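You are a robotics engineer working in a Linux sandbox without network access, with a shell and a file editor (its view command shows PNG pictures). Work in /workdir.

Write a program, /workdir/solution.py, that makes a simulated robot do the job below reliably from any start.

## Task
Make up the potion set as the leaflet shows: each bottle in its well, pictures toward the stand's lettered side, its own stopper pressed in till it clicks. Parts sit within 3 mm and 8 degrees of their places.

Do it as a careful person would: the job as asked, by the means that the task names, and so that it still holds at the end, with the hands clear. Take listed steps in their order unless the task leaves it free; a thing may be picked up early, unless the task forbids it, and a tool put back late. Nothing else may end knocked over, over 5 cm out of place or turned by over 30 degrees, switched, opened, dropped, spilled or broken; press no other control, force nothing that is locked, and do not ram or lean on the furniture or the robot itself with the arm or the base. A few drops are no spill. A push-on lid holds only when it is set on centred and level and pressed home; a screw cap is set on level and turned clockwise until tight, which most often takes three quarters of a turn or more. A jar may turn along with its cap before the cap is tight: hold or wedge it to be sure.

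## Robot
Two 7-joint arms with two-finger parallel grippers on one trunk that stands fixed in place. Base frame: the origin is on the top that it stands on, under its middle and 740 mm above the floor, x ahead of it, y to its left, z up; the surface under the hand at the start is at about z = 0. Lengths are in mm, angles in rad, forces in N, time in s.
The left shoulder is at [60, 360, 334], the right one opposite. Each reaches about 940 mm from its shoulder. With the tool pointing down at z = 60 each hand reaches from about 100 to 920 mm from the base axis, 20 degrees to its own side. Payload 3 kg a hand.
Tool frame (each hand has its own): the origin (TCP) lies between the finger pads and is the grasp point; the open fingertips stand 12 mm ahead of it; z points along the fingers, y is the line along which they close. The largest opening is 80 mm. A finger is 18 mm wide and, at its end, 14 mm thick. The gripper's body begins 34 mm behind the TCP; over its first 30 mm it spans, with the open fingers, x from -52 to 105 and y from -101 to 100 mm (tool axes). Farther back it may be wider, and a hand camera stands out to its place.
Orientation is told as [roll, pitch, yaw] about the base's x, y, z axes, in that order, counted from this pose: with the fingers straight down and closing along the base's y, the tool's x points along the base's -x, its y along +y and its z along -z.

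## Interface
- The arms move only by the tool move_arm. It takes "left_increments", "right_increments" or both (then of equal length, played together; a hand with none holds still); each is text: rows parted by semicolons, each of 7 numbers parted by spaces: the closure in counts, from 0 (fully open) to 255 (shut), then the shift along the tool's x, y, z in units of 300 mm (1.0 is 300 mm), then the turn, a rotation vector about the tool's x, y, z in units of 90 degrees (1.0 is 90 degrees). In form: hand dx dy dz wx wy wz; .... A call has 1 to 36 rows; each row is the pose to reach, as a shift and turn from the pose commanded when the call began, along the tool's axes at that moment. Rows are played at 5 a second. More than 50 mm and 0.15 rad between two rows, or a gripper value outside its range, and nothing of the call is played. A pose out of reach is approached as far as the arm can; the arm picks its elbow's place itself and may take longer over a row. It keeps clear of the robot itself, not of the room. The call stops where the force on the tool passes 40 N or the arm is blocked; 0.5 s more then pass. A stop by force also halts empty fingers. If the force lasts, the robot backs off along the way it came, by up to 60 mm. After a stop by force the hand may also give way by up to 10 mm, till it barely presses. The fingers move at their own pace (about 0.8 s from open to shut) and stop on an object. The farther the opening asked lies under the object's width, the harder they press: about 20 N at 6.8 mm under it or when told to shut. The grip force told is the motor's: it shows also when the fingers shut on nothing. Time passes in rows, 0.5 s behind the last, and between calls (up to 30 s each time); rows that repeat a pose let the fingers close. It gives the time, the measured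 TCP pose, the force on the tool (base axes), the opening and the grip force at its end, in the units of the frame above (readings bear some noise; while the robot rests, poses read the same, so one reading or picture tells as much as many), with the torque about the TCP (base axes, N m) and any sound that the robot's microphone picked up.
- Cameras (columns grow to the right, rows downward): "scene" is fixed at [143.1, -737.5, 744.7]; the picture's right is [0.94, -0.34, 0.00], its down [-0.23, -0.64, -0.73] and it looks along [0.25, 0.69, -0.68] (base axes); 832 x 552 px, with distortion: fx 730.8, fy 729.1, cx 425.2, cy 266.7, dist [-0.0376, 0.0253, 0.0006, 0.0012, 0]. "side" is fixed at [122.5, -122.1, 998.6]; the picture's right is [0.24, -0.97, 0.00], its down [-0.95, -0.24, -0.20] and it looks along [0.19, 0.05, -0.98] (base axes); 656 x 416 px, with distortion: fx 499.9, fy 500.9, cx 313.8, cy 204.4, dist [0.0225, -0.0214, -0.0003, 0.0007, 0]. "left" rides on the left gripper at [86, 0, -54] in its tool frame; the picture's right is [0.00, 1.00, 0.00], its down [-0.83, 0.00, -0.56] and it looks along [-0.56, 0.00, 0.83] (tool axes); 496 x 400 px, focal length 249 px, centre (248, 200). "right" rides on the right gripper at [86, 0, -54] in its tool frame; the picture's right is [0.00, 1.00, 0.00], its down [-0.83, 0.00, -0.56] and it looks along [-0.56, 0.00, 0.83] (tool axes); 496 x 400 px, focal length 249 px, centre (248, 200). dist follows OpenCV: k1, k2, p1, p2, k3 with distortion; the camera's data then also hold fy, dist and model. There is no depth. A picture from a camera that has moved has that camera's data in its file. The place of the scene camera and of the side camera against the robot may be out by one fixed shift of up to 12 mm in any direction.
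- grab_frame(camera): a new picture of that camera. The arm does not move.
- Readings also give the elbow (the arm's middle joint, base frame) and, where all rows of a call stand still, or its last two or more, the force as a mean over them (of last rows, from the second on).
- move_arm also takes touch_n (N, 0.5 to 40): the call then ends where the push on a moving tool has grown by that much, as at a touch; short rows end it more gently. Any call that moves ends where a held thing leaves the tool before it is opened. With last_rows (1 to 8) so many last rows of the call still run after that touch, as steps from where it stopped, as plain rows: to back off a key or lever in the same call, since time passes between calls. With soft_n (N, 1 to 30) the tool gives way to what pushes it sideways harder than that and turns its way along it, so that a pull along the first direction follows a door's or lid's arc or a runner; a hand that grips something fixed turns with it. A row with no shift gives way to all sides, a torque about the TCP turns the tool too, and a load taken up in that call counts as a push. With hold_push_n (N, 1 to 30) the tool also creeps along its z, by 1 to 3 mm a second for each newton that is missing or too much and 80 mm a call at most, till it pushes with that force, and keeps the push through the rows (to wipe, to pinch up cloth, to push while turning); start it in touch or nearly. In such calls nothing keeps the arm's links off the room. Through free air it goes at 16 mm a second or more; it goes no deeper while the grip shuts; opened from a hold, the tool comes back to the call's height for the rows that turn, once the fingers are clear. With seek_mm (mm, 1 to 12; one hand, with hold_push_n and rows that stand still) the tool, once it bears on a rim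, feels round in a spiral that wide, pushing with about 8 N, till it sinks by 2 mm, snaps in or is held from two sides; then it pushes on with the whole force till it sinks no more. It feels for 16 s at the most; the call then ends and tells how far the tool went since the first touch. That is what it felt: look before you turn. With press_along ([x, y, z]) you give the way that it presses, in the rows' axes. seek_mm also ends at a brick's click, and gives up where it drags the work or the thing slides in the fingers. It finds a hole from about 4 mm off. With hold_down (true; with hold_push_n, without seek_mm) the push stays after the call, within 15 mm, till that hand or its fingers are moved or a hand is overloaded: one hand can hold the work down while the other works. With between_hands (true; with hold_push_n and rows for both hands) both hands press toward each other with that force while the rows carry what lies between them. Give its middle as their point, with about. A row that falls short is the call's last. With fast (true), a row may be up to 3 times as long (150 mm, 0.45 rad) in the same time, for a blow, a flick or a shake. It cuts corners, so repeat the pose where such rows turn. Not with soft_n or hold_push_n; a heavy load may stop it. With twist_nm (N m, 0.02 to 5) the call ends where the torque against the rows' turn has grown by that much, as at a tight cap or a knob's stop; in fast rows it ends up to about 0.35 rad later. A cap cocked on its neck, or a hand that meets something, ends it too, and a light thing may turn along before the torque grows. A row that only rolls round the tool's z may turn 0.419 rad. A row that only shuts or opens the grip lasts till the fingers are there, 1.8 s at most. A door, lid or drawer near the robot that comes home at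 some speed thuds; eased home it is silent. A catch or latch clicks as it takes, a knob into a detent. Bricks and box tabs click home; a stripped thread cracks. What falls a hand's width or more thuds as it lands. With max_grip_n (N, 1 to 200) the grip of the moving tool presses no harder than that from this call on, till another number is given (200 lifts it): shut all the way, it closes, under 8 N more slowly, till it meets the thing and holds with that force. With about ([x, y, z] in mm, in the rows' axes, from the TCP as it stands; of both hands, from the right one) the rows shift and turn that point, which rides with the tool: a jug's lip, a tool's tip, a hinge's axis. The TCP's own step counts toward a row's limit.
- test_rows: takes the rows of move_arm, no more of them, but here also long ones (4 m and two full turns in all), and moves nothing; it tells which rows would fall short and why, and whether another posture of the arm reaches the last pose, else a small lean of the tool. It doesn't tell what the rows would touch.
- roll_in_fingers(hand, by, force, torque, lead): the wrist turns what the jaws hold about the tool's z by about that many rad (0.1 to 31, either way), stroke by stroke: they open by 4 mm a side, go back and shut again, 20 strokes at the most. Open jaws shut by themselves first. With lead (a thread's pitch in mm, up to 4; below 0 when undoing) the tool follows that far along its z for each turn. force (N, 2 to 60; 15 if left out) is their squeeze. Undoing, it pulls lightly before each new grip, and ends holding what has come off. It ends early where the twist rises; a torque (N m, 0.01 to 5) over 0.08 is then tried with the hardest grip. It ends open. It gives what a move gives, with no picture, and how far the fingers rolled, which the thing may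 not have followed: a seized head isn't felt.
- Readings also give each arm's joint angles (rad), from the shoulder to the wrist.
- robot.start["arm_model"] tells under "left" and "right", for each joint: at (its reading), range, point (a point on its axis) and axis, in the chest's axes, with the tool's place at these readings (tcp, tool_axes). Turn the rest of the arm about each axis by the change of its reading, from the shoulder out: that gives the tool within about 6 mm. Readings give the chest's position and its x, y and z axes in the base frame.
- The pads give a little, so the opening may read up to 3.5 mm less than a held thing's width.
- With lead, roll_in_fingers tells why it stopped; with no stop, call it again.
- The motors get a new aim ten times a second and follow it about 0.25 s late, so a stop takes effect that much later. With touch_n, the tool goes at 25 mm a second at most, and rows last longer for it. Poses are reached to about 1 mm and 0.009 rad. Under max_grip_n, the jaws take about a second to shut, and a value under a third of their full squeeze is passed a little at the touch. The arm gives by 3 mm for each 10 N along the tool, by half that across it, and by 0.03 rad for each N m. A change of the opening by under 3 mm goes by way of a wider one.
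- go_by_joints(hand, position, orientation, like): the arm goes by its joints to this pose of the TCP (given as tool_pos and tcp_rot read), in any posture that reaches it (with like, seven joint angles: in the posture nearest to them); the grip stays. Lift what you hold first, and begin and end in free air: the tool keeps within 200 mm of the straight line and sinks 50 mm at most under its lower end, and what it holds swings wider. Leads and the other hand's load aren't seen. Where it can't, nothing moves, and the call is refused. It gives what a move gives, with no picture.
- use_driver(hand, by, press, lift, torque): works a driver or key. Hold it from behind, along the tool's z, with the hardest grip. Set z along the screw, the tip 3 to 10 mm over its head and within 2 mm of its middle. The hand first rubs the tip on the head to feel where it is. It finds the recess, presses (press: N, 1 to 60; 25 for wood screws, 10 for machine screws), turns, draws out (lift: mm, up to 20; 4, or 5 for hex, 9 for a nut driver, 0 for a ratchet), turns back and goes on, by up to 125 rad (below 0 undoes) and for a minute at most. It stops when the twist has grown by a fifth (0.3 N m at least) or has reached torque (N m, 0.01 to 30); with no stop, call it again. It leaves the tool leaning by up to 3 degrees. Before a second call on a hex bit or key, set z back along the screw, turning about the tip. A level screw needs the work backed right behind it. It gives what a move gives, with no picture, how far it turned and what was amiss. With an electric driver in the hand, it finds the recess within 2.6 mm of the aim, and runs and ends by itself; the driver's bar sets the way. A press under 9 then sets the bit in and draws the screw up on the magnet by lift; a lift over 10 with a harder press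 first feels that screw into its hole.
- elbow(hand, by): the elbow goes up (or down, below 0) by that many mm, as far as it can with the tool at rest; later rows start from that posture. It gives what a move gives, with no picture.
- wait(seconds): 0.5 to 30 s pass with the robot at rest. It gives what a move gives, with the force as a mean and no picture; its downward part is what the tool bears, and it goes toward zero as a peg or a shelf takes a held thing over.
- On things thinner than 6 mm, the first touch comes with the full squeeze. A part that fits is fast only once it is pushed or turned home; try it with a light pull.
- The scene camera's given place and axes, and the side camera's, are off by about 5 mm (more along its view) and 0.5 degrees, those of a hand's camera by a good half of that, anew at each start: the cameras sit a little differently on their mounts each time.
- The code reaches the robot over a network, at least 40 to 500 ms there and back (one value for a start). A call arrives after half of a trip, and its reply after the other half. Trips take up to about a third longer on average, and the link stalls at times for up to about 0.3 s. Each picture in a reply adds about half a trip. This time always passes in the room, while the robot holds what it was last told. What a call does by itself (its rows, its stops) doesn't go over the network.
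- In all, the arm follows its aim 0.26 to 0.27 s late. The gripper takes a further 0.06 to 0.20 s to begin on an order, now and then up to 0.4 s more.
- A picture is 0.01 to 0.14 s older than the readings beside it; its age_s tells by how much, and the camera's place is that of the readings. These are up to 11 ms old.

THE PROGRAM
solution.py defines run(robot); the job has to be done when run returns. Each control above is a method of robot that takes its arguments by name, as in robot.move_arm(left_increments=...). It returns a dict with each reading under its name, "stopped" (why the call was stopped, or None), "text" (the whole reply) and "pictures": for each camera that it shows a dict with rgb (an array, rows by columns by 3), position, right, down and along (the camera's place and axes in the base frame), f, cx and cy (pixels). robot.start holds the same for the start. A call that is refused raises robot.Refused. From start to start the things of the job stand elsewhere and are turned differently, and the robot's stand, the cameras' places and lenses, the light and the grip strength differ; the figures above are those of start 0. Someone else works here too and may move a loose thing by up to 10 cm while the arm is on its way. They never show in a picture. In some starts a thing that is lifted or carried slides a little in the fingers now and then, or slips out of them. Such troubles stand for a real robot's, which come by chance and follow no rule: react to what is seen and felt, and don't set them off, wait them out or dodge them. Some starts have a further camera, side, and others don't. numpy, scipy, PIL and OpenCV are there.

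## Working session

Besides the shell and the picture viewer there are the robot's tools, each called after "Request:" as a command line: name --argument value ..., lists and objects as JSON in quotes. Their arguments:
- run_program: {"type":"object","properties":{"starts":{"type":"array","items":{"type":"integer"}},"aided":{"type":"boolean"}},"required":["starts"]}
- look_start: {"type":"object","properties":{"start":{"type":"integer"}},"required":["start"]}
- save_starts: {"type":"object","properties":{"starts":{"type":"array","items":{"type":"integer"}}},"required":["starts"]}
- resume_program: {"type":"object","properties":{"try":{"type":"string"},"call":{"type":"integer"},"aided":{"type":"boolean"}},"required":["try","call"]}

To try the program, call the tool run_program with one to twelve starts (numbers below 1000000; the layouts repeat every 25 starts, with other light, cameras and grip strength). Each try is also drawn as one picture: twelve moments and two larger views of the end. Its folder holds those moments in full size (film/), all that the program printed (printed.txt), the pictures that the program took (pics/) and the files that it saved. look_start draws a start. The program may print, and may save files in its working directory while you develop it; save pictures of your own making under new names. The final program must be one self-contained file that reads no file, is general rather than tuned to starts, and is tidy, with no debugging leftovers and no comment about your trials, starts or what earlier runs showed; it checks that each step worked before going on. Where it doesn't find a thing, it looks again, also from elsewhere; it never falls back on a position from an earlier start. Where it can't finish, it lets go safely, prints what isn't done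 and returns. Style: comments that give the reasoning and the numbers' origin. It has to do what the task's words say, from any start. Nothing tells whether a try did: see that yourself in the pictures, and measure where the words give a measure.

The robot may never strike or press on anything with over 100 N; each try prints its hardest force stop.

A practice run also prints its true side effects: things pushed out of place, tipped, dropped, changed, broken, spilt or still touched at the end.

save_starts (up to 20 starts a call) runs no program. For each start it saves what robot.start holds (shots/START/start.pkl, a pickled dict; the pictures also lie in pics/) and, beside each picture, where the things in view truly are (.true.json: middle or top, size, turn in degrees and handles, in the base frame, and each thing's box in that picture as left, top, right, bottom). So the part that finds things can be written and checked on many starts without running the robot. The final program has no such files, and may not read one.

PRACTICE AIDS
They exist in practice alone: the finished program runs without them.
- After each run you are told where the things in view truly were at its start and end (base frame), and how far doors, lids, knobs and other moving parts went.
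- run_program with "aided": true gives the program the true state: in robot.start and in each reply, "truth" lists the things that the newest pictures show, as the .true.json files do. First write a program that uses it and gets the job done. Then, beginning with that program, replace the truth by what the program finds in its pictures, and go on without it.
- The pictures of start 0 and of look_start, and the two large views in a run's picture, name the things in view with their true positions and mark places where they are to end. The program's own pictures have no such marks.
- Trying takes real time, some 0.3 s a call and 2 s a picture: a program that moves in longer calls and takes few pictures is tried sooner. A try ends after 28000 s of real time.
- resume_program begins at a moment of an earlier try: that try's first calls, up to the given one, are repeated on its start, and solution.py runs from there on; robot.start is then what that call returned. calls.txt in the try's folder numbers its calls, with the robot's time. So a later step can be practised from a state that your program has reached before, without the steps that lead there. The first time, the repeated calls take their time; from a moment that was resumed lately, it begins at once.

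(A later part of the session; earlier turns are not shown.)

Request:
resume_program --try "025_start119" --call 335 --aided true

```text
start 119: the program ran to its end; ended at 697 s after 75 calls; force stops 0; side effects: none; picture: runs/026_start119/film.png
truly, at the start (base frame, mm): potion stand middle [366.0, -47.0, 10.0], turned -90.0 degrees; round potion bottle middle [262.0, 194.0, 35.0], turned 135.0 degrees; square potion bottle middle [266.0, 76.0, 35.0], turned 108.0 degrees; six-sided potion bottle middle [102.0, 82.0, 35.0], turned 156.0 degrees; oval potion bottle middle [299.0, 136.0, 35.0], turned -23.0 degrees; toadstool stopper middle [484.0, -25.0, 20.0], turned 8.0 degrees; pumpkin stopper middle [311.0, -202.0, 21.0], turned -88.0 degrees; crystal stopper middle [279.0, -280.0, 25.0], turned 10.0 degrees; eyeball stopper middle [288.0, -4.0, 20.0], turned 52.0 degrees; leaflet middle [632.0, -129.0, 133.0], turned -84.0 degrees; ghost shade middle [396.0, 303.0, 48.0], turned -100.0 degrees; leaflet middle [645.0, 433.0, 133.0], turned -90.0 degrees; night light base middle [361.0, 433.0, 15.0], turned -90.0 degrees; witch hat middle [281.0, 318.0, 23.0], turned -90.0 degrees
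truly, at the end (base frame, mm): potion stand middle [367.0, -50.0, 10.0], turned -90.0 degrees; round potion bottle middle [367.0, -21.0, 39.0], turned -88.0 degrees; square potion bottle middle [368.0, -133.0, 39.0], turned -90.0 degrees; six-sided potion bottle middle [367.0, 34.0, 39.0], turned -90.0 degrees; oval potion bottle middle [367.0, -78.0, 39.0], turned -90.0 degrees; toadstool stopper middle [367.0, -21.0, 85.0], turned 25.0 degrees; pumpkin stopper middle [368.0, -133.0, 86.0], turned -60.0 degrees; crystal stopper middle [367.0, 34.0, 90.0], turned 1.0 degrees; eyeball stopper middle [367.0, -78.0, 85.0], turned 94.0 degrees
The potion set is made up.
calls 410 real 124 s
```

```bash
cd /workdir; ls; wc -l src/*.py; cat build.sh; ls runs | tail -20; cat resume.txt 2>/dev/null
```

```text
build.sh
dev.py
e1.py
ed.py
exp1.py
exp2.py
exp3.py
geo.py
inhand.sh
mont.py
moved.py
p.py
pics
plotall.py
prof.py
replay.py
resume.txt
runs
shots
solution.py
src
src_bak17
src_bak21
src_bak24
src_bak25
st.py
start0
states
t1.py
t10.py
t11.py
t12.py
t13.py
t14.py
t15.py
t16.py
t17.py
t18.py
t19.py
t2.py
t20.py
t21.py
t22.py
t23.py
t24.py
t25.py
t26.py
t27.py
t28.py
t29.py
t3.py
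t30.py
t31.py
t32.py
t33.py
t34.py
t35.py
t36.py
t4.py
t40.py
t41.py
t42.py
t43.py
t44.py
t45.py
t46.py
t47.py
t48.py
t49.py
t5.py
t50.py
t51.py
t52.py
t53.py
t54.py
t55.py
t56.py
t57.py
t58.py
t59.py
t6.py
t60.py
t61.py
t62.py
t63.py
t64.py
t65.py
t66.py
t67.py
t7.py
t8.py
t9.py
t_col.py
t_stand.py
tests.pkl
tr.sh
v
v_log.py
wrap.py
xlib.py
xlib2.py
   188 src/a_shapes.py
   265 src/b_view.py
   338 src/c_parts.py
    91 src/d_room.py
   266 src/e_arm.py
   170 src/f_plan.py
   170 src/g_table.py
   129 src/g_zchoose.py
   523 src/h_job.py
  2140 total
#!/bin/bash
cd /workdir; cat src/[a-z]_*.py > solution.py; [ "$1" = final ] || cat wrap.py >> solution.py; python3 -c "import ast;ast.parse(open('solution.py').read())" && wc -l solution.py
022_start23
023_start10
023_start4
023_start5
023_start6
023_start7
023_start8
024_start111
024_start112
024_start113
024_start114
024_start115
024_start117
025_start111
025_start119
025_start120
025_start122
025_start124
025_start125
026_start119
025_start119 335
```

```bash
cd /workdir; cat src/h_job.py
```

```text
# ------------------------------------------------------------------- the job

# Camera places (x, y, z) and pitches that together show all the table within reach, each bit at least twice.
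SURVEY = {'left': [(300, 270, 380, 0), (300, 70, 380, 0), (260, 30, 340, 0.6), (170, 120, 330, 0.7),
                   (260, 230, 340, 0.6)],
          'right': [(300, -330, 380, 0), (300, -130, 380, 0), (260, -100, 340, 0.6), (170, -140, 330, 0.7),
                    (260, -300, 340, 0.6)]}
TOUCH = 4.0  # well above the force reading's noise of 0.6 N
ATTEMPTS = (16, 6)  # for each part; a bottle that falls in a tight place takes five, and may fall again
ARM_STIFFNESS = 2.6  # N for each mm that the tool is pushed up


class Astray(Setback):
    """Only the part at hand has moved, so a look round its last place will do."""


class Stuck(Setback):
    """The hand can't get at the part as things stand."""


def apart_from(views, point):
    """A cost for each direction from the point that favours sides it has not been seen from, and steep views."""
    taken = [unit(view.pose[:3, 3] - point) for view in views]
    return lambda ways: sum(12 * np.exp(-(length(ways - way) / 0.6) ** 2) for way in taken) + 5 * (1 - ways[:, 2])


class Job:
    def __init__(self, robot):
        self.arms = [Arm(robot, 'left'), Arm(robot, 'right')]
        self.arm = self.arms[1]  # the one at work; the other is parked
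        self.table = Table()
        self.lost = True         # whether the table needs a survey
        self.stuck = False       # whether the last step found no way to its part
        self.attempts = {}       # how many steps each part has left
        self.load = None         # the part in the hand
        self.held = None         # its pose in the tool frame
        self.origin = None       # where it was taken from
        self.failures = []       # arms and tool poses that did not work for the part at hand
        self.put_aside = set()   # the parts that were moved to make room
        self.free = set()        # those that the set will not shut in, as of the last survey

    # ---- getting about

    def other(self, arm):
        return self.arms[arm is self.arms[0]]

    def obstacles(self, arm, things=None):
        things = self.table.things() if things is None else things
        return np.vstack([POST, arm.base(), self.other(arm).parked_body(), things])

    def check(self, stop):
        """A move must have run to its end, with the part still in the hand."""
        kind = self.load
        if kind and self.arm.opening < 10:
            self.load = None
            raise Setback(f'the {kind.name} slipped from the fingers')
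        if stop:
            raise Setback(f'the {self.arm.side} arm stopped: {stop}')

    def travel(self, goal, then=()):
        """Go to the goal by a clear way, if the arm can also reach the poses after it.  Gives whether it went."""
        arm = self.arm
        load = None if self.load is None else apply(self.held, self.load.skin)
        beyond = 0  # ways that got there, but not on from there
        for way in routes(arm, arm.pose, goal, max(arm.opening, arm.order), self.obstacles(arm), load):
            rows = thinned(way, 36 - len(then))
            reached = arm.reached(rows + list(then))
            if reached < len(rows) + len(then):
                beyond += reached >= len(rows) - 2
                if beyond > 1:
                    break
                continue
            # The robot places the elbow row by row, so the very rows are checked too, one call's worth at a time.
            for first in range(0, len(way), 36):
                batch = way[first:first + 36]
                if arm.reached(batch) < len(batch):
                    break
                self.check(arm.play(batch))
            else:
                return arm.is_at(goal)
            if first:  # the other ways begin where the arm no longer is
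                break
        return False

    def untwist(self):
        """Going by the joints swings the hand about, so it begins at the hub or above the leaflets."""
        arm = self.arm
        if self.travel(arm.hub) or self.travel(raised(arm.pose, max(0, 320 - arm.pose[2, 3]))):
            arm.swing(arm.hub)

    def park(self):
        arm = self.arm
        if not arm.is_at(arm.park):
            self.untwist()
            if arm.is_at(arm.hub):
                arm.swing(arm.park)
        if not (arm.is_at(arm.park) or self.travel(arm.park)):
            raise Setback(f'the {arm.side} arm has no way out')

    def use(self, arm):
        """Make this arm the one at work, in a posture that leaves its joints room.  The hands are empty."""
        if arm is not self.arm:
            self.park()
            self.arm = arm
            arm.swing(arm.hub)
        elif arm.twisted:
            self.untwist()

    def look_at(self, point, wish, arms=None, distances=(190, 250)):
        """Take a picture of a point; wish gives a cost for each direction from the point to the camera."""
        poses = viewpoints(point, distances)
        eyes = (poses @ HAND_CAMERA)[:, :3, 3] - point
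        options = []
        for arm in arms or self.arms:
            turning = np.abs([arm.fold(pose)[3] for pose in poses] - arm.fold(arm.pose)[3])
            costs = (wish(unit(eyes)) + length(eyes) / 100 + 0.7 * turning + 6 * (arm is not self.arm)
                     + 25 * hidden(poses, point) + discomfort(arm, poses, 80, self.obstacles(arm), 12))
            options += [(costs[i], arm, poses[i]) for i in np.argsort(costs)[:24:4] if np.isfinite(costs[i])]
        for _, arm, pose in sorted(options, key=lambda option: option[0]):
            self.use(arm)
            if self.travel(pose):
                return arm.look()
        raise Setback('there is no place to look from')

    # ---- finding things

    def survey(self):
        """Look over the whole table with both hands, and find everything on it."""
        table, views = self.table, []
        for arm in sorted(self.arms, key=lambda arm: arm is not self.arm):
            self.use(arm)
            arm.order, own = 80.0, []
            for *eye, pitch in SURVEY[arm.side]:
                if self.travel(tool_pose(eye, 0, pitch) @ shift(*-HAND_CAMERA[:3, 3])):
                    own.append(arm.look())
            if not arm.camera.calibrated:
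                balance(arm.camera, own)
            views += own
        table.leaflets = table.leaflets or find_leaflets(views)
        if not table.take_stand(views):
            raise Setback('the stand is not to be seen')
        for arm in sorted(self.arms, key=lambda arm: arm is not self.arm):
            if not arm.camera.calibrated:
                views += self.calibrate(arm, [view for view in views if view.camera is arm.camera])
        table.take_parts(views)
        self.free.clear()
        table.clutter = find_clutter(views, table.bodies() + [apply(table.stand, STAND_CORNERS)], table.leaflets)

    def calibrate(self, arm, views):
        """Find how the arm's camera sits on its mount, from three more pictures of the stand from different sides."""
        centre, more = apply(self.table.stand, [0, 0, STAND_TOP]), []
        for _ in range(3):
            more.append(self.look_at(centre, apart_from(more, centre), [arm], (230,)))
        arm.camera.calibrated = True
        stand, agree, visible = fit_stand(views + more, self.table.stand, (7, 4, 2, 1.5), (), arm.camera)
        if agree < 0.4 * visible:
            arm.camera.mount, arm.camera.calibrated = np.zeros(6), False
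            raise Setback('the stand is not where it was')
        self.table.move_stand(stand)
        return more

    def find(self, kind):
        """Make sure of a loose part with close pictures from several sides, and follow it if it has moved."""
        table, views = self.table, []
        near = point = middle_of(kind, table.at[kind])
        for _ in range(6):
            # A part that was pushed may be 100 mm away, so the first pictures are from farther off.
            views.append(self.look_at(point, apart_from(views, point), distances=(240 if len(views) < 2 else 180,)))
            if len(views) > 1:
                table.search(kind, views[-4:], table.at.get(kind), near)
                point = middle_of(kind, table.at[kind]) if kind in table.at else near
                if kind in table.sure and (len(views) > 3 or tilt_of(table.at[kind]) < 0.1):
                    return
        table.at.pop(kind, None)
        table.mistaken[kind].append(near)
        raise Setback(f'the {kind.name} is not to be seen')

    def follow(self, kind, view):
        if not self.table.follow(kind, view):
            raise Astray(f'the {kind.name} is not where it was')

    def find_label(self, kind, looks, expected=False):
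        """Look at a bottle from new sides until it is clear where its picture is, and turn its frame to suit.

        With expected, it is looked for first where the frame has it now.  Gives whether it was found.
        """
        table = self.table
        for look in range(looks + 1):
            turn, turns, odds = table.label(kind)
            if turn is not None:
                table.at[kind] = table.at[kind] @ spin('z', turn)
            if turn is not None or look == looks:
                return turn is not None
            odds = odds * (1 + 20 * expected * (np.abs(wrap(turns)) < 0.3))
            sides = np.array([-(table.at[kind] @ spin('z', turn))[:3, 1] for turn in turns])
            middle = middle_of(kind, table.at[kind])
            apart = apart_from([view for view in table.shown[kind] if view.depth(middle) < 280], middle)

            def wish(ways, sides=sides, odds=odds, apart=apart):
                return -25 * ramp(ways @ sides.T, 0.25, 0.75) @ odds / odds.sum() + 0.3 * apart(ways)

            self.follow(kind, self.look_at(middle, wish))

    # ---- making room, and getting at a part

    def tightness(self, kind, table):
        """How hard it is to get the hand round a part at all, on this table."""
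        grasps = grasps_of(kind)
        poses = table.at[kind] @ np.array([grasp.tool for grasp in grasps])
        opening = min(grasp.width for grasp in grasps if grasp.cost < 4) + 2 * FINGER_GAP
        return min(discomfort(arm, poses, opening, self.obstacles(arm, table.things(kind))).min() for arm in self.arms)

    def in_the_way(self, kind, stuck):
        """A part that has to be put aside first, or None.

        That is one which the growing set would shut in or, if this part is stuck, its nearest loose neighbour.
        """
        table = self.table
        others = [other for other in table.loose() if other is not kind and other not in self.put_aside]

        def distance(other, pose):
            return length((table.at[other] - pose)[:2, 3])

        for other in others:
            if other not in self.free and min(distance(other, table.home(bottle)) for bottle in BOTTLES) < 150:
                if self.tightness(other, table.ahead(other)) > max(2.5, self.tightness(other, table) + 1):
                    return other
                self.free.add(other)
        near = [other for other in others if stuck and distance(other, table.at[kind]) < 130]
        return min(near, key=lambda other: distance(other, table.at[kind]), default=None)

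    def approach(self, kind, ready):
        """Bring the open hand over the part, for the best move that can be carried through."""
        planner = Planner(kind, self.table, {arm: self.obstacles(arm, self.table.things(kind)) for arm in self.arms})
        for move in planner.choices(ready, self.arm, self.failures):
            arm, take, give = move.arm, planner.pose @ move.grasp.tool, move.goal @ move.grasp.tool
            carry = planner.carry(move)
            if carry:
                self.use(arm)
                arm.order = move.opening
                if self.travel(raised(take, HOVER), [take, *thinned(carry, 12), give, raised(give, HOVER + 20)]):
                    return move
            self.failures += [(arm, take), (arm, give)]
        raise Stuck(f'there is no way to take the {kind.name}')

    # ---- taking

    def come_down(self, aim, heights):
        """Come down in stages, with a picture and a correction before each; aim gives the tool's goal from a picture.

        Friction puts the arm up to 1.5 mm aside as it starts to sink, so only a
        correction made on the way down holds.  Gives whether the tool touched anything.
        """
        for height in heights:
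            view = self.arm.look()
            stop = self.arm.slide(raised(aim(view), height), 4, view.tool, touch_n=TOUCH)
            self.check(None)
            if stop:
                return True
        return False

    def take(self, kind, move):
        arm, table, grasp = self.arm, self.table, move.grasp

        def aim(view):
            self.follow(kind, view)
            return table.at[kind] @ grasp.tool

        self.failures.append((arm, table.at[kind] @ grasp.tool))  # until it has worked
        if self.come_down(aim, (HOVER - 8, 15, 0)):
            raise Astray(f'the fingers met something on the way to the {kind.name}')
        view = arm.look()
        off = (inverse(aim(view)) @ view.tool)[:3, 3]
        arm.set_opening(0)
        # The pads give by about 1 mm.  A fallen part may also turn between them, which is no matter on a free spot.
        lenient = not move.final and tilt_of(table.at[kind]) > 0.5
        if arm.opening < 12 if lenient else abs(arm.opening - grasp.width + 1) > 3:
            arm.set_opening(move.opening)
            raise Astray(f'the fingers did not close on the {kind.name} as they should')
        # The pads centre the part and square it up; along them it stays where it was seen.
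        self.load, self.held = kind, shift(-off[0], 0, -off[2]) @ inverse(grasp.tool)
        self.origin = replace(move, goal=table.at.pop(kind), final=False)
        table.sure.discard(kind)
        self.check(arm.rise(LIFT + (WELL_DEPTH if self.origin.goal[2, 3] > 2 else 0), 7))
        if self.in_hand(arm.look()) > LIFT / 2:
            raise Astray(f'the {kind.name} slid in the fingers')

    def fit_held(self, view, drop=0, swing=0.0):
        """Fit the held part, starting so much lower.  Gives the fit's merit, its support and the part's pose."""
        kind, hiders, up = self.load, self.table.bodies(), view.tool[2, :3]
        ahead = unit(np.cross([0, 1, 0], up))
        slack, reaches = ((2, 0.5, 4, swing, swing, swing), (9, 6, 3, 1.5, 1)) if swing else (
            (0.6, 0.3, 4, 0.02, 0.035, 0.04), (6, 3, 1.5, 1))
        held, support = fit_part([view], kind, shift(*-drop * up) @ self.held, slack,
                                 frame(np.c_[ahead, np.cross(up, ahead), up]), reaches, hiders, held=True)
        # Seen from above, an outline that is too low still finds edges, but leaves some of the colour outside.
        mask = view.free(in_front(view, hiders, (view.tool @ held)[:3, 3]))
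        return support + likeness([view], [mask], kind, view.tool @ held) - 0.08 * (drop > 0), support, held

    def in_hand(self, view):
        """Measure the held part again.  Gives how far it has moved in the fingers.

        A part slides down under its weight, a little or all the way to its top, and seldom swings.  One
        picture tells distance poorly, so the measure is taken only where the foot has moved across the line of sight.
        """
        before = self.held[:3, 3]
        _, support, held = max((self.fit_held(view, drop) for drop in (0, 7, 14, 21, 28)), key=score_of)
        if support > 0.35 and length(np.cross(held[:3, 3] - before, unit(before - HAND_CAMERA[:3, 3]))) > 1.3:
            self.held = held
        return length(self.held[:3, 3] - before)

    def has_swung(self, view):
        """Whether the held part is clearly askew, as a round head can get.  It would jam in its neck or well."""
        merit, _, held = self.fit_held(view, swing=0.3)
        return merit > self.fit_held(view)[0] + 0.5 and held[:3, 2] @ self.held[:3, 2] < np.cos(rad(8))

    # ---- placing

    def measure_home(self, kind, view):
        """Measure the stand again, or the bottle that a stopper is for."""
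        table = self.table
        carried = bodies_of(kind, view.tool @ self.held)
        if kind.is_bottle:
            if table.follow_stand([view], carried) is False:
                raise Setback('the stand is not where it was')
        else:
            under = PARTNER[kind]
            # A bottle has 0.8 mm of play in its well, and each press shifts the light stand a little.
            pose, support = fit_part([view], SUNK[under], table.at[under], (1, 1, 1e-3, 1e-6, 1e-6, 1e-6), None,
                                     (4, 2, 1, 1), table.bodies(under) + carried)
            if support < 0.33:
                raise Setback(f'the {under.name} is not where it was')
            table.at[under] = pose
        return table.home(kind)

    def press(self):
        """Press a stopper that is in its neck until it clicks.  From 20 N on it would slide between the pads."""
        arm = self.arm
        for _ in range(8):
            if arm.clicked or arm.push > 15:
                break
            arm.rise(-2, 1)
        if arm.push > 3:
            arm.rise(arm.push / ARM_STIFFNESS, 2)
        return arm.clicked

    def press_home(self, opening):
        """Press; fingertips that may have come down on the bottle's lip take hold again 4 mm higher."""
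        arm = self.arm
        if not self.press() and apply(inverse(self.held), [(-9, 0, 12), (9, 0, 12)])[:, 2].min() < PLUG_LENGTH + 3:
            part = arm.pose @ self.held
            arm.set_opening(opening)
            arm.rise(4, 2)
            arm.set_opening(0)
            self.held = inverse(arm.pose) @ part
            self.check(None)
            self.press()
        return arm.clicked

    def insert(self, kind, move):
        """Lower the held part into its well or neck.  Gives its pose there."""
        arm, table = self.arm, self.table
        turn, goal = inverse(table.home(kind)) @ move.goal, move.goal
        depth = depth_of(kind)

        def aim(view):
            nonlocal goal
            self.in_hand(view)
            if self.has_swung(view):
                raise Astray(f'the {kind.name} has swung in the fingers')
            goal = self.measure_home(kind, view) @ turn
            return goal @ inverse(self.held)

        def short():
            return (arm.pose @ self.held)[2, 3] - goal[2, 3]

        def sink():
            """Gives whether the part went home."""
            arm.rise(-short() - 5, 1.5, touch_n=TOUCH)
            self.check(None)
            if short() < -3.5 and not arm.clicked:
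                raise Setback(f'the {kind.name} met nothing where it should sit')
            inside = short() < 0.55 * depth
            return inside if kind.is_bottle else arm.clicked or (inside and self.press_home(move.opening))

        arm.clicked = False
        for _ in range(3):
            self.come_down(aim, depth + np.array([9, 5, 2.5]))
            if sink():
                return goal
            # It bears on the rim, so the robot feels round for the hole.
            arm.play([arm.pose] * 2, hold_push_n=10, seek_mm=3, press_along=(-arm.pose[2, :3]).tolist())
            if sink():
                return goal
            self.check(arm.rise(depth + 12 - short(), 5))
        self.failures.append((arm, goal @ move.grasp.tool))
        raise Setback(f'the {kind.name} does not go in')

    def set_down(self, kind, move):
        """Lower the held part onto the table."""
        arm = self.arm

        def aim(view):
            self.in_hand(view)
            return move.goal @ inverse(self.held)

        self.come_down(aim, [6])
        arm.rise(move.goal[2, 3] - (arm.pose @ self.held)[2, 3] - 5, 1.5, touch_n=TOUCH)
        self.check(None)
        return move.goal

    def place(self, kind, move):
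        arm, table = self.arm, self.table
        if not self.travel(raised(move.goal @ inverse(self.held), move.entry(kind))):
            raise Setback(f'there is no way to carry the {kind.name}')
        table.at[kind] = self.insert(kind, move) if move.final else self.set_down(kind, move)
        table.shown[kind] = []
        if move.final:
            table.seated.add(kind)
        arm.set_opening(move.opening)
        self.load = None
        self.check(arm.rise(HOVER, 10))
        if move.final and kind.is_bottle:
            self.inspect(kind)

    def inspect(self, kind):
        """Check that a bottle is down in its well with its picture to the front; if not, it counts as loose again."""
        table, view = self.table, self.arm.look()
        table.follow_stand([view])
        if not table.sits(kind, view):
            table.seated.discard(kind)
            raise Setback(f'the {kind.name} is not down in its well, or the stand has moved')
        table.follow(kind, view)
        # The stand's front may face an arm's base; the picture's place is then known from before the move only.
        with suppress(Astray):
            self.find_label(kind, 1, expected=True)
        # 8 degrees are allowed, and the picture's direction is measured to about 2.
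        # Only the round bottle can be a little off: the other wells hold theirs straight.
        if length(turn_between(table.at[kind], table.stand)) > rad(25 if kind.flats else 5.5):
            table.seated.discard(kind)

    # ---- the whole job

    def bring(self, kind, aside=False):
        """One move of a part: to its place if it is ready for that, else to a free spot."""
        table = self.table
        if kind not in table.sure:
            self.find(kind)
        # Where a fallen bottle's picture is shows best once it stands in the open.
        ready = not aside and (not kind.is_bottle or (tilt_of(table.at[kind]) < 0.1 and self.find_label(kind, 5)))
        move = self.approach(kind, ready)
        self.take(kind, move)
        self.place(kind, move)
        self.failures.clear()
        if kind not in table.seated:
            self.find(kind)

    def back_off(self):
        """After a setback: put back what the hand holds, and rise clear of everything."""
        with suppress(Setback):
            if self.load:
                self.place(self.load, self.origin)
        arm = self.arm
        with suppress(Setback):
            if self.load:
                arm.rise(-arm.pose[2, 3], 4, touch_n=TOUCH)
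                arm.set_opening(self.origin.opening)
                self.load = None
            arm.rise(max(0, 130 - arm.pose[2, 3]), 15)

    def attempt(self, kind):
        """One step toward a part's place: a survey, a move of what is in its way, or a move of its own."""
        table, other = self.table, None
        stuck, self.stuck = self.stuck, False
        try:
            if self.lost or kind not in table.at:
                self.survey()
            self.lost = False
            if kind is not self.next_part():  # the survey has shown that an earlier step is undone
                return
            if kind not in table.at:
                raise Setback(f'the {kind.name} is not to be seen')
            other = self.in_the_way(kind, stuck)
            if other:
                self.put_aside.add(other)
            self.bring(other or kind, aside=bool(other))
        except Setback as setback:
            print(f'Setback: {setback}.')
            table.sure.discard(other or kind)
            self.lost, self.stuck = not isinstance(setback, Astray), isinstance(setback, Stuck)
            self.back_off()

    def next_part(self):
        """The first part in the leaflet's order that is not in place, and has not been given up."""
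        seated = self.table.seated
        return next((kind for kind in KINDS if kind not in seated and self.attempts[kind] > 0
                     and (kind.is_bottle or PARTNER[kind] in seated)), None)

    def work(self):
        """Seat all parts.  One that was given up gets a second turn at the end, when the table is emptier."""
        for attempts in ATTEMPTS:
            self.attempts = dict.fromkeys(KINDS, attempts)
            while kind := self.next_part():
                self.attempt(kind)
                self.attempts[kind] -= 1

    def finish(self):
        self.work()
        with suppress(Setback):
            self.park()
        undone = [kind.name for kind in KINDS if kind not in self.table.seated]
        print('Not in place: ' + ', '.join(undone) + '.' if undone else 'The potion set is made up.')


def run(robot):
    job = Job(robot)
    for arm in job.arms:  # both hands begin over the table; they first rise above everything on it
        arm.rise(max(0, 370 - arm.pose[2, 3]), 35)
    job.travel(job.arm.park)
    job.use(job.other(job.arm))
    job.finish()
```

```bash
cd /workdir; ./build.sh; cat wrap.py; cp -r src src_bak26
```

```text
2245 solution.py


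# ===== development wrapper (not part of the final program) =====
import pickle, time, traceback, sys
np.set_printoptions(precision=2, suppress=True, linewidth=220)
_LOG, _TRACE = [], []
def _t(*a): _TRACE.append('[%d] ' % len(_LOG) + ' '.join(str(x) for x in a))
def _p(P): return '%s yaw %.1f tilt %.1f' % (P[:3, 3], np.degrees(heading(P[:, 0])), np.degrees(tilt_of(P))) if P is not None else None
class _Rec:
    def __init__(s, r): s.r, s.start, s.Refused = r, r.start, r.Refused
    def __getattr__(s, name):
        def call(**kw):
            try: rep = getattr(s.r, name)(**kw)
            except s.Refused as e:
                _LOG.append((name, kw, str(e))); _t('REFUSED', name, e); raise
            keep = dict(rep)
            keep['pictures'] = {c: dict(p, rgb=cv2.imencode('.png', np.asarray(p['rgb']))[1]) for c, p in rep.get('pictures', {}).items()}
            _LOG.append((name, kw, keep))
            if name == 'move_arm':
                h = [k for k in kw if 'incr' in k][0].split('_')[0]
                extra = [l for l in rep['text'].split('\n') if not l.startswith(('left_', 'right_', 'chest', 't:')) and 'joints allow' not in l]
                _t('  move', h, kw[h + '_increments'].count(';') + 1, {k: v for k, v in kw.items() if 'incr' not in k}, 't', rep['t'], rep[h + '_tool_pos'], rep[h + '_tcp_rot'], 'F', rep[h + '_wrist_force'], 'w', rep[h + '_gripper_width'], rep[h + '_grip_force'], 'elb', round(rep[h + '_elbow'][2]), 'j3', rep[h + '_joint angles'][2], extra or '')
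            elif name == 'go_by_joints': _t('  joints', np.array(kw['like']), rep[kw['hand'] + '_joint angles'], 't', rep['t'], rep['stopped'])
            elif name == 'test_rows' and 'fall short' in rep['text']: _t('  test', rep['text'][:300].replace('\n', ' '))
            return rep
        return call
def _spy(owner, name, show):
    old = owner[name] if isinstance(owner, dict) else getattr(owner, name)
    def new(*a, **k):
        r = old(*a, **k); m = show(r, *a, **k)
        if m: _t(name, m)
        return r
    owner.__setitem__(name, new) if isinstance(owner, dict) else setattr(owner, name, new)
def _enter(owner, name):
    old = getattr(owner, name)
    def new(s, *a, **k):
        _t('>>', name, *[getattr(x, 'name', getattr(x, 'side', '')) for x in a]); return old(s, *a, **k)
    setattr(owner, name, new)
_G = globals()
_spy(_G, 'fit_stand', lambda r, v, *a, **k: '%d views %s agree %d of %d' % (len(v), _p(r[0]), r[1], r[2]) if sys._getframe(2).f_code.co_name not in ('find_stand', '<listcomp>') else None)
_spy(_G, 'search_part', lambda r, v, kind, *a, **k: '%s %s score %.2f' % (kind.name, _p(r[0]), r[1]))
_spy(_G, 'search_propped', lambda r, v, kind, *a, **k: '%s %s score %.2f' % (kind.name, _p(r[0]), r[1]))
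_spy(_G, 'search_well', lambda r, v, kind, *a, **k: '%s %s score %.2f' % (kind.name, _p(r[0]), r[1]) if r[1] > 0.1 else None)
_spy(_G, 'fit_part', lambda r, v, kind, *a, **k: '%s %s%s support %.2f' % (kind.name, 'HELD ' if k.get('held') else '', _p(r[0]), r[1]) if len(v) < 2 and not k.get('held') else None)
_spy(_G, 'likeness', lambda r, v, *a: '%.2f' % r if sys._getframe(2).f_code.co_name not in ('search_part', '<genexpr>', '<listcomp>', 'best_of', 'climb', 'fit_held') else None)
_spy(_G, 'label_evidence', lambda r, v, kind, *a: '%s best %.0f ev %.2f seen %.2f %s' % (kind.name, np.degrees(r[0][r[1].argmax()]), r[1].max(), r[2][r[1].argmax()], (r[1], r[2]) if kind.flats else ''))
_spy(Job, 'approach', lambda r, s, kind, *a: '%s %s cost %.1f final %s width %s height %s lean %.0f goal %s' % (kind.name, r.arm.side, r.cost, r.final, r.grasp.width, r.grasp.height, np.degrees(np.arcsin(r.grasp.tool[2, 0])), _p(r.goal)))
def _true(job, view):
    for t in _LOG[-1][2].get('truth') or []:
        n = t['name'].split()
        if n[0] == job.load.name.split()[0] and n[-1] == job.load.name.split()[-1]:
            mid = apply(view.tool @ job.held, [0, 0, job.load.height / 2])
            return 'TRUE-belief mid(base) %s %s' % (np.array(t['centre']) - mid, {k: v for k, v in t.items() if k in ('yaw', 'tilt')})
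    return ''
_spy(Job, 'in_hand', lambda r, s, view, *a: 'belief %s %s moved %.1f' % (_p(s.held), _true(s, view), r))
_spy(Job, 'inspect', lambda r, s, kind: '%s %s off %.1f' % (kind.name, _p(s.table.at[kind]), np.degrees(length(turn_between(s.table.at[kind], s.table.stand)))))
_spy(Arm, 'slide', lambda r, s, goal, *a, **k: 'to %s miss %s' % (goal[:3, 3], (s.pose[:3, 3] - goal[:3, 3])))
_spy(Arm, 'look', lambda r, s: '%s tool %s cam-reading %s' % (s.side, r.tool[:3, 3], r.tool[:3, 3] - s.pose[:3, 3]))
_spy(Job, 'has_swung', lambda r, *a: 'YES' if r else None)
for _n in ('survey', 'calibrate', 'find_label', 'take', 'place', 'find', 'back_off', 'inspect', 'set_down', 'press', 'insert'):
    if hasattr(Job, _n): _enter(Job, _n)
_oinit = Setback.__init__
def _sinit(s, *a): _oinit(s, *a); _t('SETBACK', *a)
Setback.__init__ = _sinit
_STATES = {}
_olook = Arm.look
def _look(s):
    v = _olook(s); v.call = len(_LOG); return v
Arm.look = _look
_obring = Job.bring
def _bring(job, kind, *a, **kw):
    tb = job.table
    _STATES[len(_LOG)] = dict(stand=tb.stand, at={k.name: p for k, p in tb.at.items()}, sure=[k.name for k in tb.sure], seated=[k.name for k in tb.seated], leaflets=tb.leaflets, clutter=tb.clutter,
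        cams={a.side: (a.camera.mount, a.camera.grey, a.camera.calibrated) for a in job.arms}, arm=job.arm.side, shown={k.name: [v.call for v in vs] for k, vs in tb.shown.items()})
    _t('== bring', kind.name, kw)
    return _obring(job, kind, *a, **kw)
Job.bring = _bring
def _resume(robot):
    import glob
    name, call = open('/workdir/resume.txt').read().split(); call = int(call)
    d = glob.glob('/workdir/runs/%s*' % name)[0]
    start, log = pickle.load(open(d + '/log.pkl', 'rb')); st = pickle.load(open(d + '/states.pkl', 'rb'))[call]
    _LOG.extend(log[:call]); now = robot.start; robot.start = dict(start, **now)
    job = Job(robot); tb = job.table; K = {k.name: k for k in KINDS}; A = {a.side: a for a in job.arms}
    for h, (m, g, c) in st['cams'].items():
        A[h].camera.mount, A[h].camera.grey, A[h].camera.calibrated = m, g, c; A[h].order = min(80, A[h].opening + 0.4)
    def view(n):
        h = log[n - 1][1]['camera']; p = log[n - 1][2]['pictures'][h]
        w = [l[2][h + '_gripper_width'] for l in log[:n] if l[0] == 'move_arm' and not isinstance(l[2], str)][-1]
        v = View(A[h].camera, dict(p, rgb=cv2.imdecode(p['rgb'], 1)), w); v.call = n; return v
    V = {n: view(n) for n in set(sum(st['shown'].values(), []))}
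    tb.stand, tb.leaflets, tb.clutter = st['stand'], st['leaflets'], st['clutter']
    tb.at = {K[n]: p for n, p in st['at'].items()}; tb.sure = {K[n] for n in st['sure']}; tb.seated = {K[n] for n in st['seated']}
    tb.shown = {K[n]: [V[c] for c in cs] for n, cs in st['shown'].items()}; job.arm = A[st['arm']]
    job.lost = False
    job.finish()
_run = run
def run(robot):
    t0 = time.time()
    rec = _Rec(robot)
    try: (_resume if robot.start['t'] > 1 else _run)(rec)
    except Exception: print(traceback.format_exc()[-300:]); _t(traceback.format_exc())
    start = dict(rec.start, pictures={}); pickle.dump(_STATES, open('states.pkl', 'wb'))
    pickle.dump((start, _LOG), open('log.pkl', 'wb')); open('trace.txt', 'w').write('\n'.join(_TRACE) + '\n')
    print('calls', len(_LOG), 'real %.0f s' % (time.time() - t0))
```

Request:
run_program --starts '[201,202,203,209,214,215,216,217,218,221,223,200]' --aided true

```text
start 201: the program ran to its end; ended at 1292 s after 594 calls; force stops 0; side effects: none; picture: runs/027_start201/film.png
truly, at the start (base frame, mm): potion stand middle [267.0, -316.0, 10.0], turned -28.0 degrees; round potion bottle middle [110.0, -10.0, 35.0], turned 94.0 degrees; square potion bottle middle [313.0, -40.0, 35.0], turned 151.0 degrees; six-sided potion bottle middle [126.0, 67.0, 35.0], turned -153.0 degrees; oval potion bottle middle [287.0, 23.0, 35.0], turned 33.0 degrees; toadstool stopper middle [279.0, 136.0, 20.0], turned 109.0 degrees; pumpkin stopper middle [380.0, 69.0, 21.0], turned -92.0 degrees; crystal stopper middle [196.0, 103.0, 25.0], turned -170.0 degrees; eyeball stopper middle [366.0, -28.0, 20.0], turned -177.0 degrees; leaflet middle [592.0, -86.0, 133.0], turned -82.0 degrees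; ghost shade middle [346.0, 303.0, 48.0], turned -100.0 degrees
truly, at the end (base frame, mm): potion stand middle [255.0, -336.0, 10.0], turned -42.0 degrees; round potion bottle middle [235.0, -317.0, 39.0], turned -42.0 degrees; square potion bottle middle [317.0, -393.0, 39.0], turned -42.0 degrees; six-sided potion bottle middle [193.0, -280.0, 39.0], turned -42.0 degrees; oval potion bottle middle [276.0, -355.0, 39.0], turned -42.0 degrees; toadstool stopper middle [235.0, -317.0, 85.0], turned -72.0 degrees; pumpkin stopper middle [317.0, -393.0, 86.0], turned -89.0 degrees; crystal stopper middle [193.0, -280.0, 90.0], turned -101.0 degrees; eyeball stopper middle [276.0, -355.0, 85.0], turned -174.0 degrees
Setback: the square bottle met nothing where it should sit.
Setback: the toadstool stopper slipped from the fingers.
The potion set is made up.
calls 594 real 3018 s

start 202: the program ran to its end; ended at 925 s after 398 calls; force stops 0; side effects: none; picture: runs/027_start202/film.png
truly, at the start (base frame, mm): potion stand middle [414.0, -194.0, 10.0], turned -107.0 degrees; round potion bottle middle [140.0, 117.0, 35.0], turned 53.0 degrees; square potion bottle middle [473.0, 104.0, 35.0], turned 165.0 degrees; six-sided potion bottle middle [391.0, 46.0, 35.0], turned -166.0 degrees; oval potion bottle middle [315.0, 103.0, 35.0], turned 84.0 degrees; toadstool stopper middle [247.0, 111.0, 20.0], turned 148.0 degrees; pumpkin stopper middle [298.0, -65.0, 21.0], turned 125.0 degrees; crystal stopper middle [262.0, -317.0, 10.0], turned 71.0 degrees; eyeball stopper middle [330.0, -353.0, 20.0], turned 132.0 degrees; leaflet middle [661.0, -87.0, 133.0], turned -91.0 degrees; leaflet middle [645.0, 383.0, 133.0],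 turned -90.0 degrees; ghost shade middle [396.0, 253.0, 48.0], turned -100.0 degrees
truly, at the end (base frame, mm): potion stand middle [414.0, -193.0, 10.0], turned -107.0 degrees; round potion bottle middle [422.0, -167.0, 39.0], turned -107.0 degrees; square potion bottle middle [389.0, -273.0, 39.0], turned -108.0 degrees; six-sided potion bottle middle [439.0, -113.0, 39.0], turned -106.0 degrees; oval potion bottle middle [406.0, -220.0, 39.0], turned -107.0 degrees; toadstool stopper middle [422.0, -167.0, 85.0], turned 146.0 degrees; pumpkin stopper middle [389.0, -273.0, 86.0], turned 123.0 degrees; crystal stopper middle [439.0, -113.0, 90.0], turned -132.0 degrees; eyeball stopper middle [406.0, -220.0, 85.0], turned 128.0 degrees
The potion set is made up.
calls 398 real 2751 s

start 203: the simulator could not run this start; take another

start 209: the program ran to its end; ended at 1007 s after 444 calls; force stops 0; side effects: none; picture: runs/027_start209/film.png
truly, at the start (base frame, mm): potion stand middle [304.0, -236.0, 10.0], turned 117.0 degrees; round potion bottle middle [383.0, 120.0, 35.0], turned -20.0 degrees; square potion bottle middle [231.0, 18.0, 35.0], turned 43.0 degrees; six-sided potion bottle middle [178.0, 173.0, 35.0], turned -11.0 degrees; oval potion bottle middle [385.0, 48.0, 35.0], turned 161.0 degrees; toadstool stopper middle [117.0, 0.0, 20.0], turned -122.0 degrees; pumpkin stopper middle [315.0, -77.0, 21.0], turned -10.0 degrees; crystal stopper middle [306.0, -15.0, 25.0], turned 87.0 degrees; eyeball stopper middle [67.0, -165.0, 20.0], turned 156.0 degrees; leaflet middle [562.0, -45.0, 133.0], turned -91.0 degrees; leaflet middle [545.0, 433.0, 133.0], turned -90.0 degrees; ghost shade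 middle [296.0, 303.0, 48.0], turned -100.0 degrees
truly, at the end (base frame, mm): potion stand middle [308.0, -239.0, 10.0], turned 118.0 degrees; round potion bottle middle [322.0, -264.0, 39.0], turned 118.0 degrees; square potion bottle middle [269.0, -165.0, 39.0], turned 118.0 degrees; six-sided potion bottle middle [348.0, -313.0, 39.0], turned 118.0 degrees; oval potion bottle middle [295.0, -214.0, 39.0], turned 117.0 degrees; toadstool stopper middle [322.0, -264.0, 85.0], turned -64.0 degrees; pumpkin stopper middle [269.0, -165.0, 86.0], turned -12.0 degrees; crystal stopper middle [348.0, -313.0, 90.0], turned 89.0 degrees; eyeball stopper middle [295.0, -214.0, 85.0], turned 139.0 degrees
Setback: the oval bottle slid in the fingers.
The potion set is made up.
calls 444 real 2818 s

start 214: the program ran to its end; ended at 901 s after 346 calls; force stops 0; side effects: none; picture: runs/027_start214/film.png
truly, at the start (base frame, mm): potion stand middle [404.0, -169.0, 10.0], turned -117.0 degrees; round potion bottle middle [516.0, 181.0, 35.0], turned 67.0 degrees; square potion bottle middle [370.0, -9.0, 35.0], turned -164.0 degrees; six-sided potion bottle middle [195.0, -162.0, 35.0], turned 67.0 degrees; oval potion bottle middle [245.0, 32.0, 35.0], turned 151.0 degrees; toadstool stopper middle [250.0, 96.0, 20.0], turned -27.0 degrees; pumpkin stopper middle [237.0, -330.0, 21.0], turned 51.0 degrees; crystal stopper middle [301.0, -5.0, 25.0], turned 50.0 degrees; eyeball stopper middle [132.0, 82.0, 20.0], turned 42.0 degrees; leaflet middle [664.0, -47.0, 133.0], turned -91.0 degrees; ghost shade middle [396.0, 303.0, 48.0], turned -100.0 degrees; leaflet middle [645.0, 433.0, 133.0], turned -90.0 degrees
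truly, at the end (base frame, mm): potion stand middle [406.0, -167.0, 10.0], turned -117.0 degrees; round potion bottle middle [418.0, -143.0, 39.0], turned -117.0 degrees; square potion bottle middle [368.0, -243.0, 39.0], turned -117.0 degrees; six-sided potion bottle middle [444.0, -93.0, 39.0], turned -116.0 degrees; oval potion bottle middle [393.0, -193.0, 39.0], turned -118.0 degrees; toadstool stopper middle [418.0, -143.0, 85.0], turned -26.0 degrees; pumpkin stopper middle [368.0, -243.0, 86.0], turned 10.0 degrees; crystal stopper middle [444.0, -93.0, 90.0], turned 64.0 degrees; eyeball stopper middle [393.0, -193.0, 85.0], turned -44.0 degrees
Setback: the eyeball stopper is not where it was.
The potion set is made up.
calls 346 real 2644 s

start 215: the simulator could not run this start; take another

start 216: the program ran to its end; ended at 851 s after 390 calls; force stops 0; side effects: none; picture: runs/027_start216/film.png
truly, at the start (base frame, mm): potion stand middle [357.0, -43.0, 10.0], turned -1.0 degrees; round potion bottle middle [103.0, -127.0, 35.0], turned -44.0 degrees; square potion bottle middle [284.0, 104.0, 35.0], turned -36.0 degrees; six-sided potion bottle middle [188.0, 28.0, 35.0], turned 165.0 degrees; oval potion bottle middle [410.0, 100.0, 35.0], turned -127.0 degrees; toadstool stopper middle [347.0, -234.0, 20.0], turned -171.0 degrees; pumpkin stopper middle [343.0, 92.0, 21.0], turned -20.0 degrees; crystal stopper middle [236.0, -308.0, 25.0], turned 79.0 degrees; eyeball stopper middle [210.0, -74.0, 10.0], turned 14.0 degrees; leaflet middle [595.0, 383.0, 133.0], turned -90.0 degrees; leaflet middle [615.0, -84.0, 133.0], turned -88.0 degrees; ghost shade middle [346.0, 253.0, 48.0], turned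 -100.0 degrees; night light base middle [311.0, 383.0, 15.0], turned -90.0 degrees; witch hat middle [231.0, 268.0, 23.0], turned -90.0 degrees
truly, at the end (base frame, mm): potion stand middle [358.0, -44.0, 10.0], turned -1.0 degrees; round potion bottle middle [331.0, -44.0, 39.0], turned -1.0 degrees; square potion bottle middle [443.0, -45.0, 39.0], turned -1.0 degrees; six-sided potion bottle middle [274.0, -43.0, 39.0], turned -1.0 degrees; oval potion bottle middle [386.0, -45.0, 39.0], turned 0.0 degrees; toadstool stopper middle [331.0, -44.0, 85.0], turned -172.0 degrees; pumpkin stopper middle [443.0, -45.0, 86.0], turned -21.0 degrees; crystal stopper middle [274.0, -43.0, 90.0], turned 88.0 degrees; eyeball stopper middle [386.0, -45.0, 85.0], turned -129.0 degrees
The potion set is made up.
calls 390 real 2757 s

start 217: the program ran to its end; ended at 856 s after 333 calls; force stops 0; side effects: none; picture: runs/027_start217/film.png
truly, at the start (base frame, mm): potion stand middle [368.0, -78.0, 10.0], turned 20.0 degrees; round potion bottle middle [234.0, 33.0, 35.0], turned 156.0 degrees; square potion bottle middle [111.0, -150.0, 35.0], turned -173.0 degrees; six-sided potion bottle middle [355.0, 78.0, 35.0], turned 62.0 degrees; oval potion bottle middle [334.0, 193.0, 35.0], turned 16.0 degrees; toadstool stopper middle [92.0, 56.0, 20.0], turned 79.0 degrees; pumpkin stopper middle [388.0, -211.0, 21.0], turned -138.0 degrees; crystal stopper middle [325.0, -270.0, 25.0], turned -96.0 degrees; eyeball stopper middle [41.0, -145.0, 20.0], turned -122.0 degrees; leaflet middle [606.0, -123.0, 133.0], turned -91.0 degrees; ghost shade middle [346.0, 303.0, 48.0], turned -100.0 degrees; leaflet middle [595.0, 433.0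, 133.0], turned -90.0 degrees
truly, at the end (base frame, mm): potion stand middle [369.0, -77.0, 10.0], turned 19.0 degrees; round potion bottle middle [343.0, -87.0, 39.0], turned 16.0 degrees; square potion bottle middle [448.0, -50.0, 39.0], turned 19.0 degrees; six-sided potion bottle middle [290.0, -105.0, 39.0], turned 19.0 degrees; oval potion bottle middle [396.0, -69.0, 39.0], turned 16.0 degrees; toadstool stopper middle [343.0, -87.0, 85.0], turned 79.0 degrees; pumpkin stopper middle [448.0, -50.0, 86.0], turned -134.0 degrees; crystal stopper middle [290.0, -105.0, 90.0], turned -100.0 degrees; eyeball stopper middle [396.0, -69.0, 85.0], turned -149.0 degrees
The potion set is made up.
calls 333 real 2612 s

start 218: the simulator could not run this start; take another

start 221: the simulator could not run this start; take another

start 223: the simulator could not run this start; take another

start 200: the simulator could not run this start; take another
```

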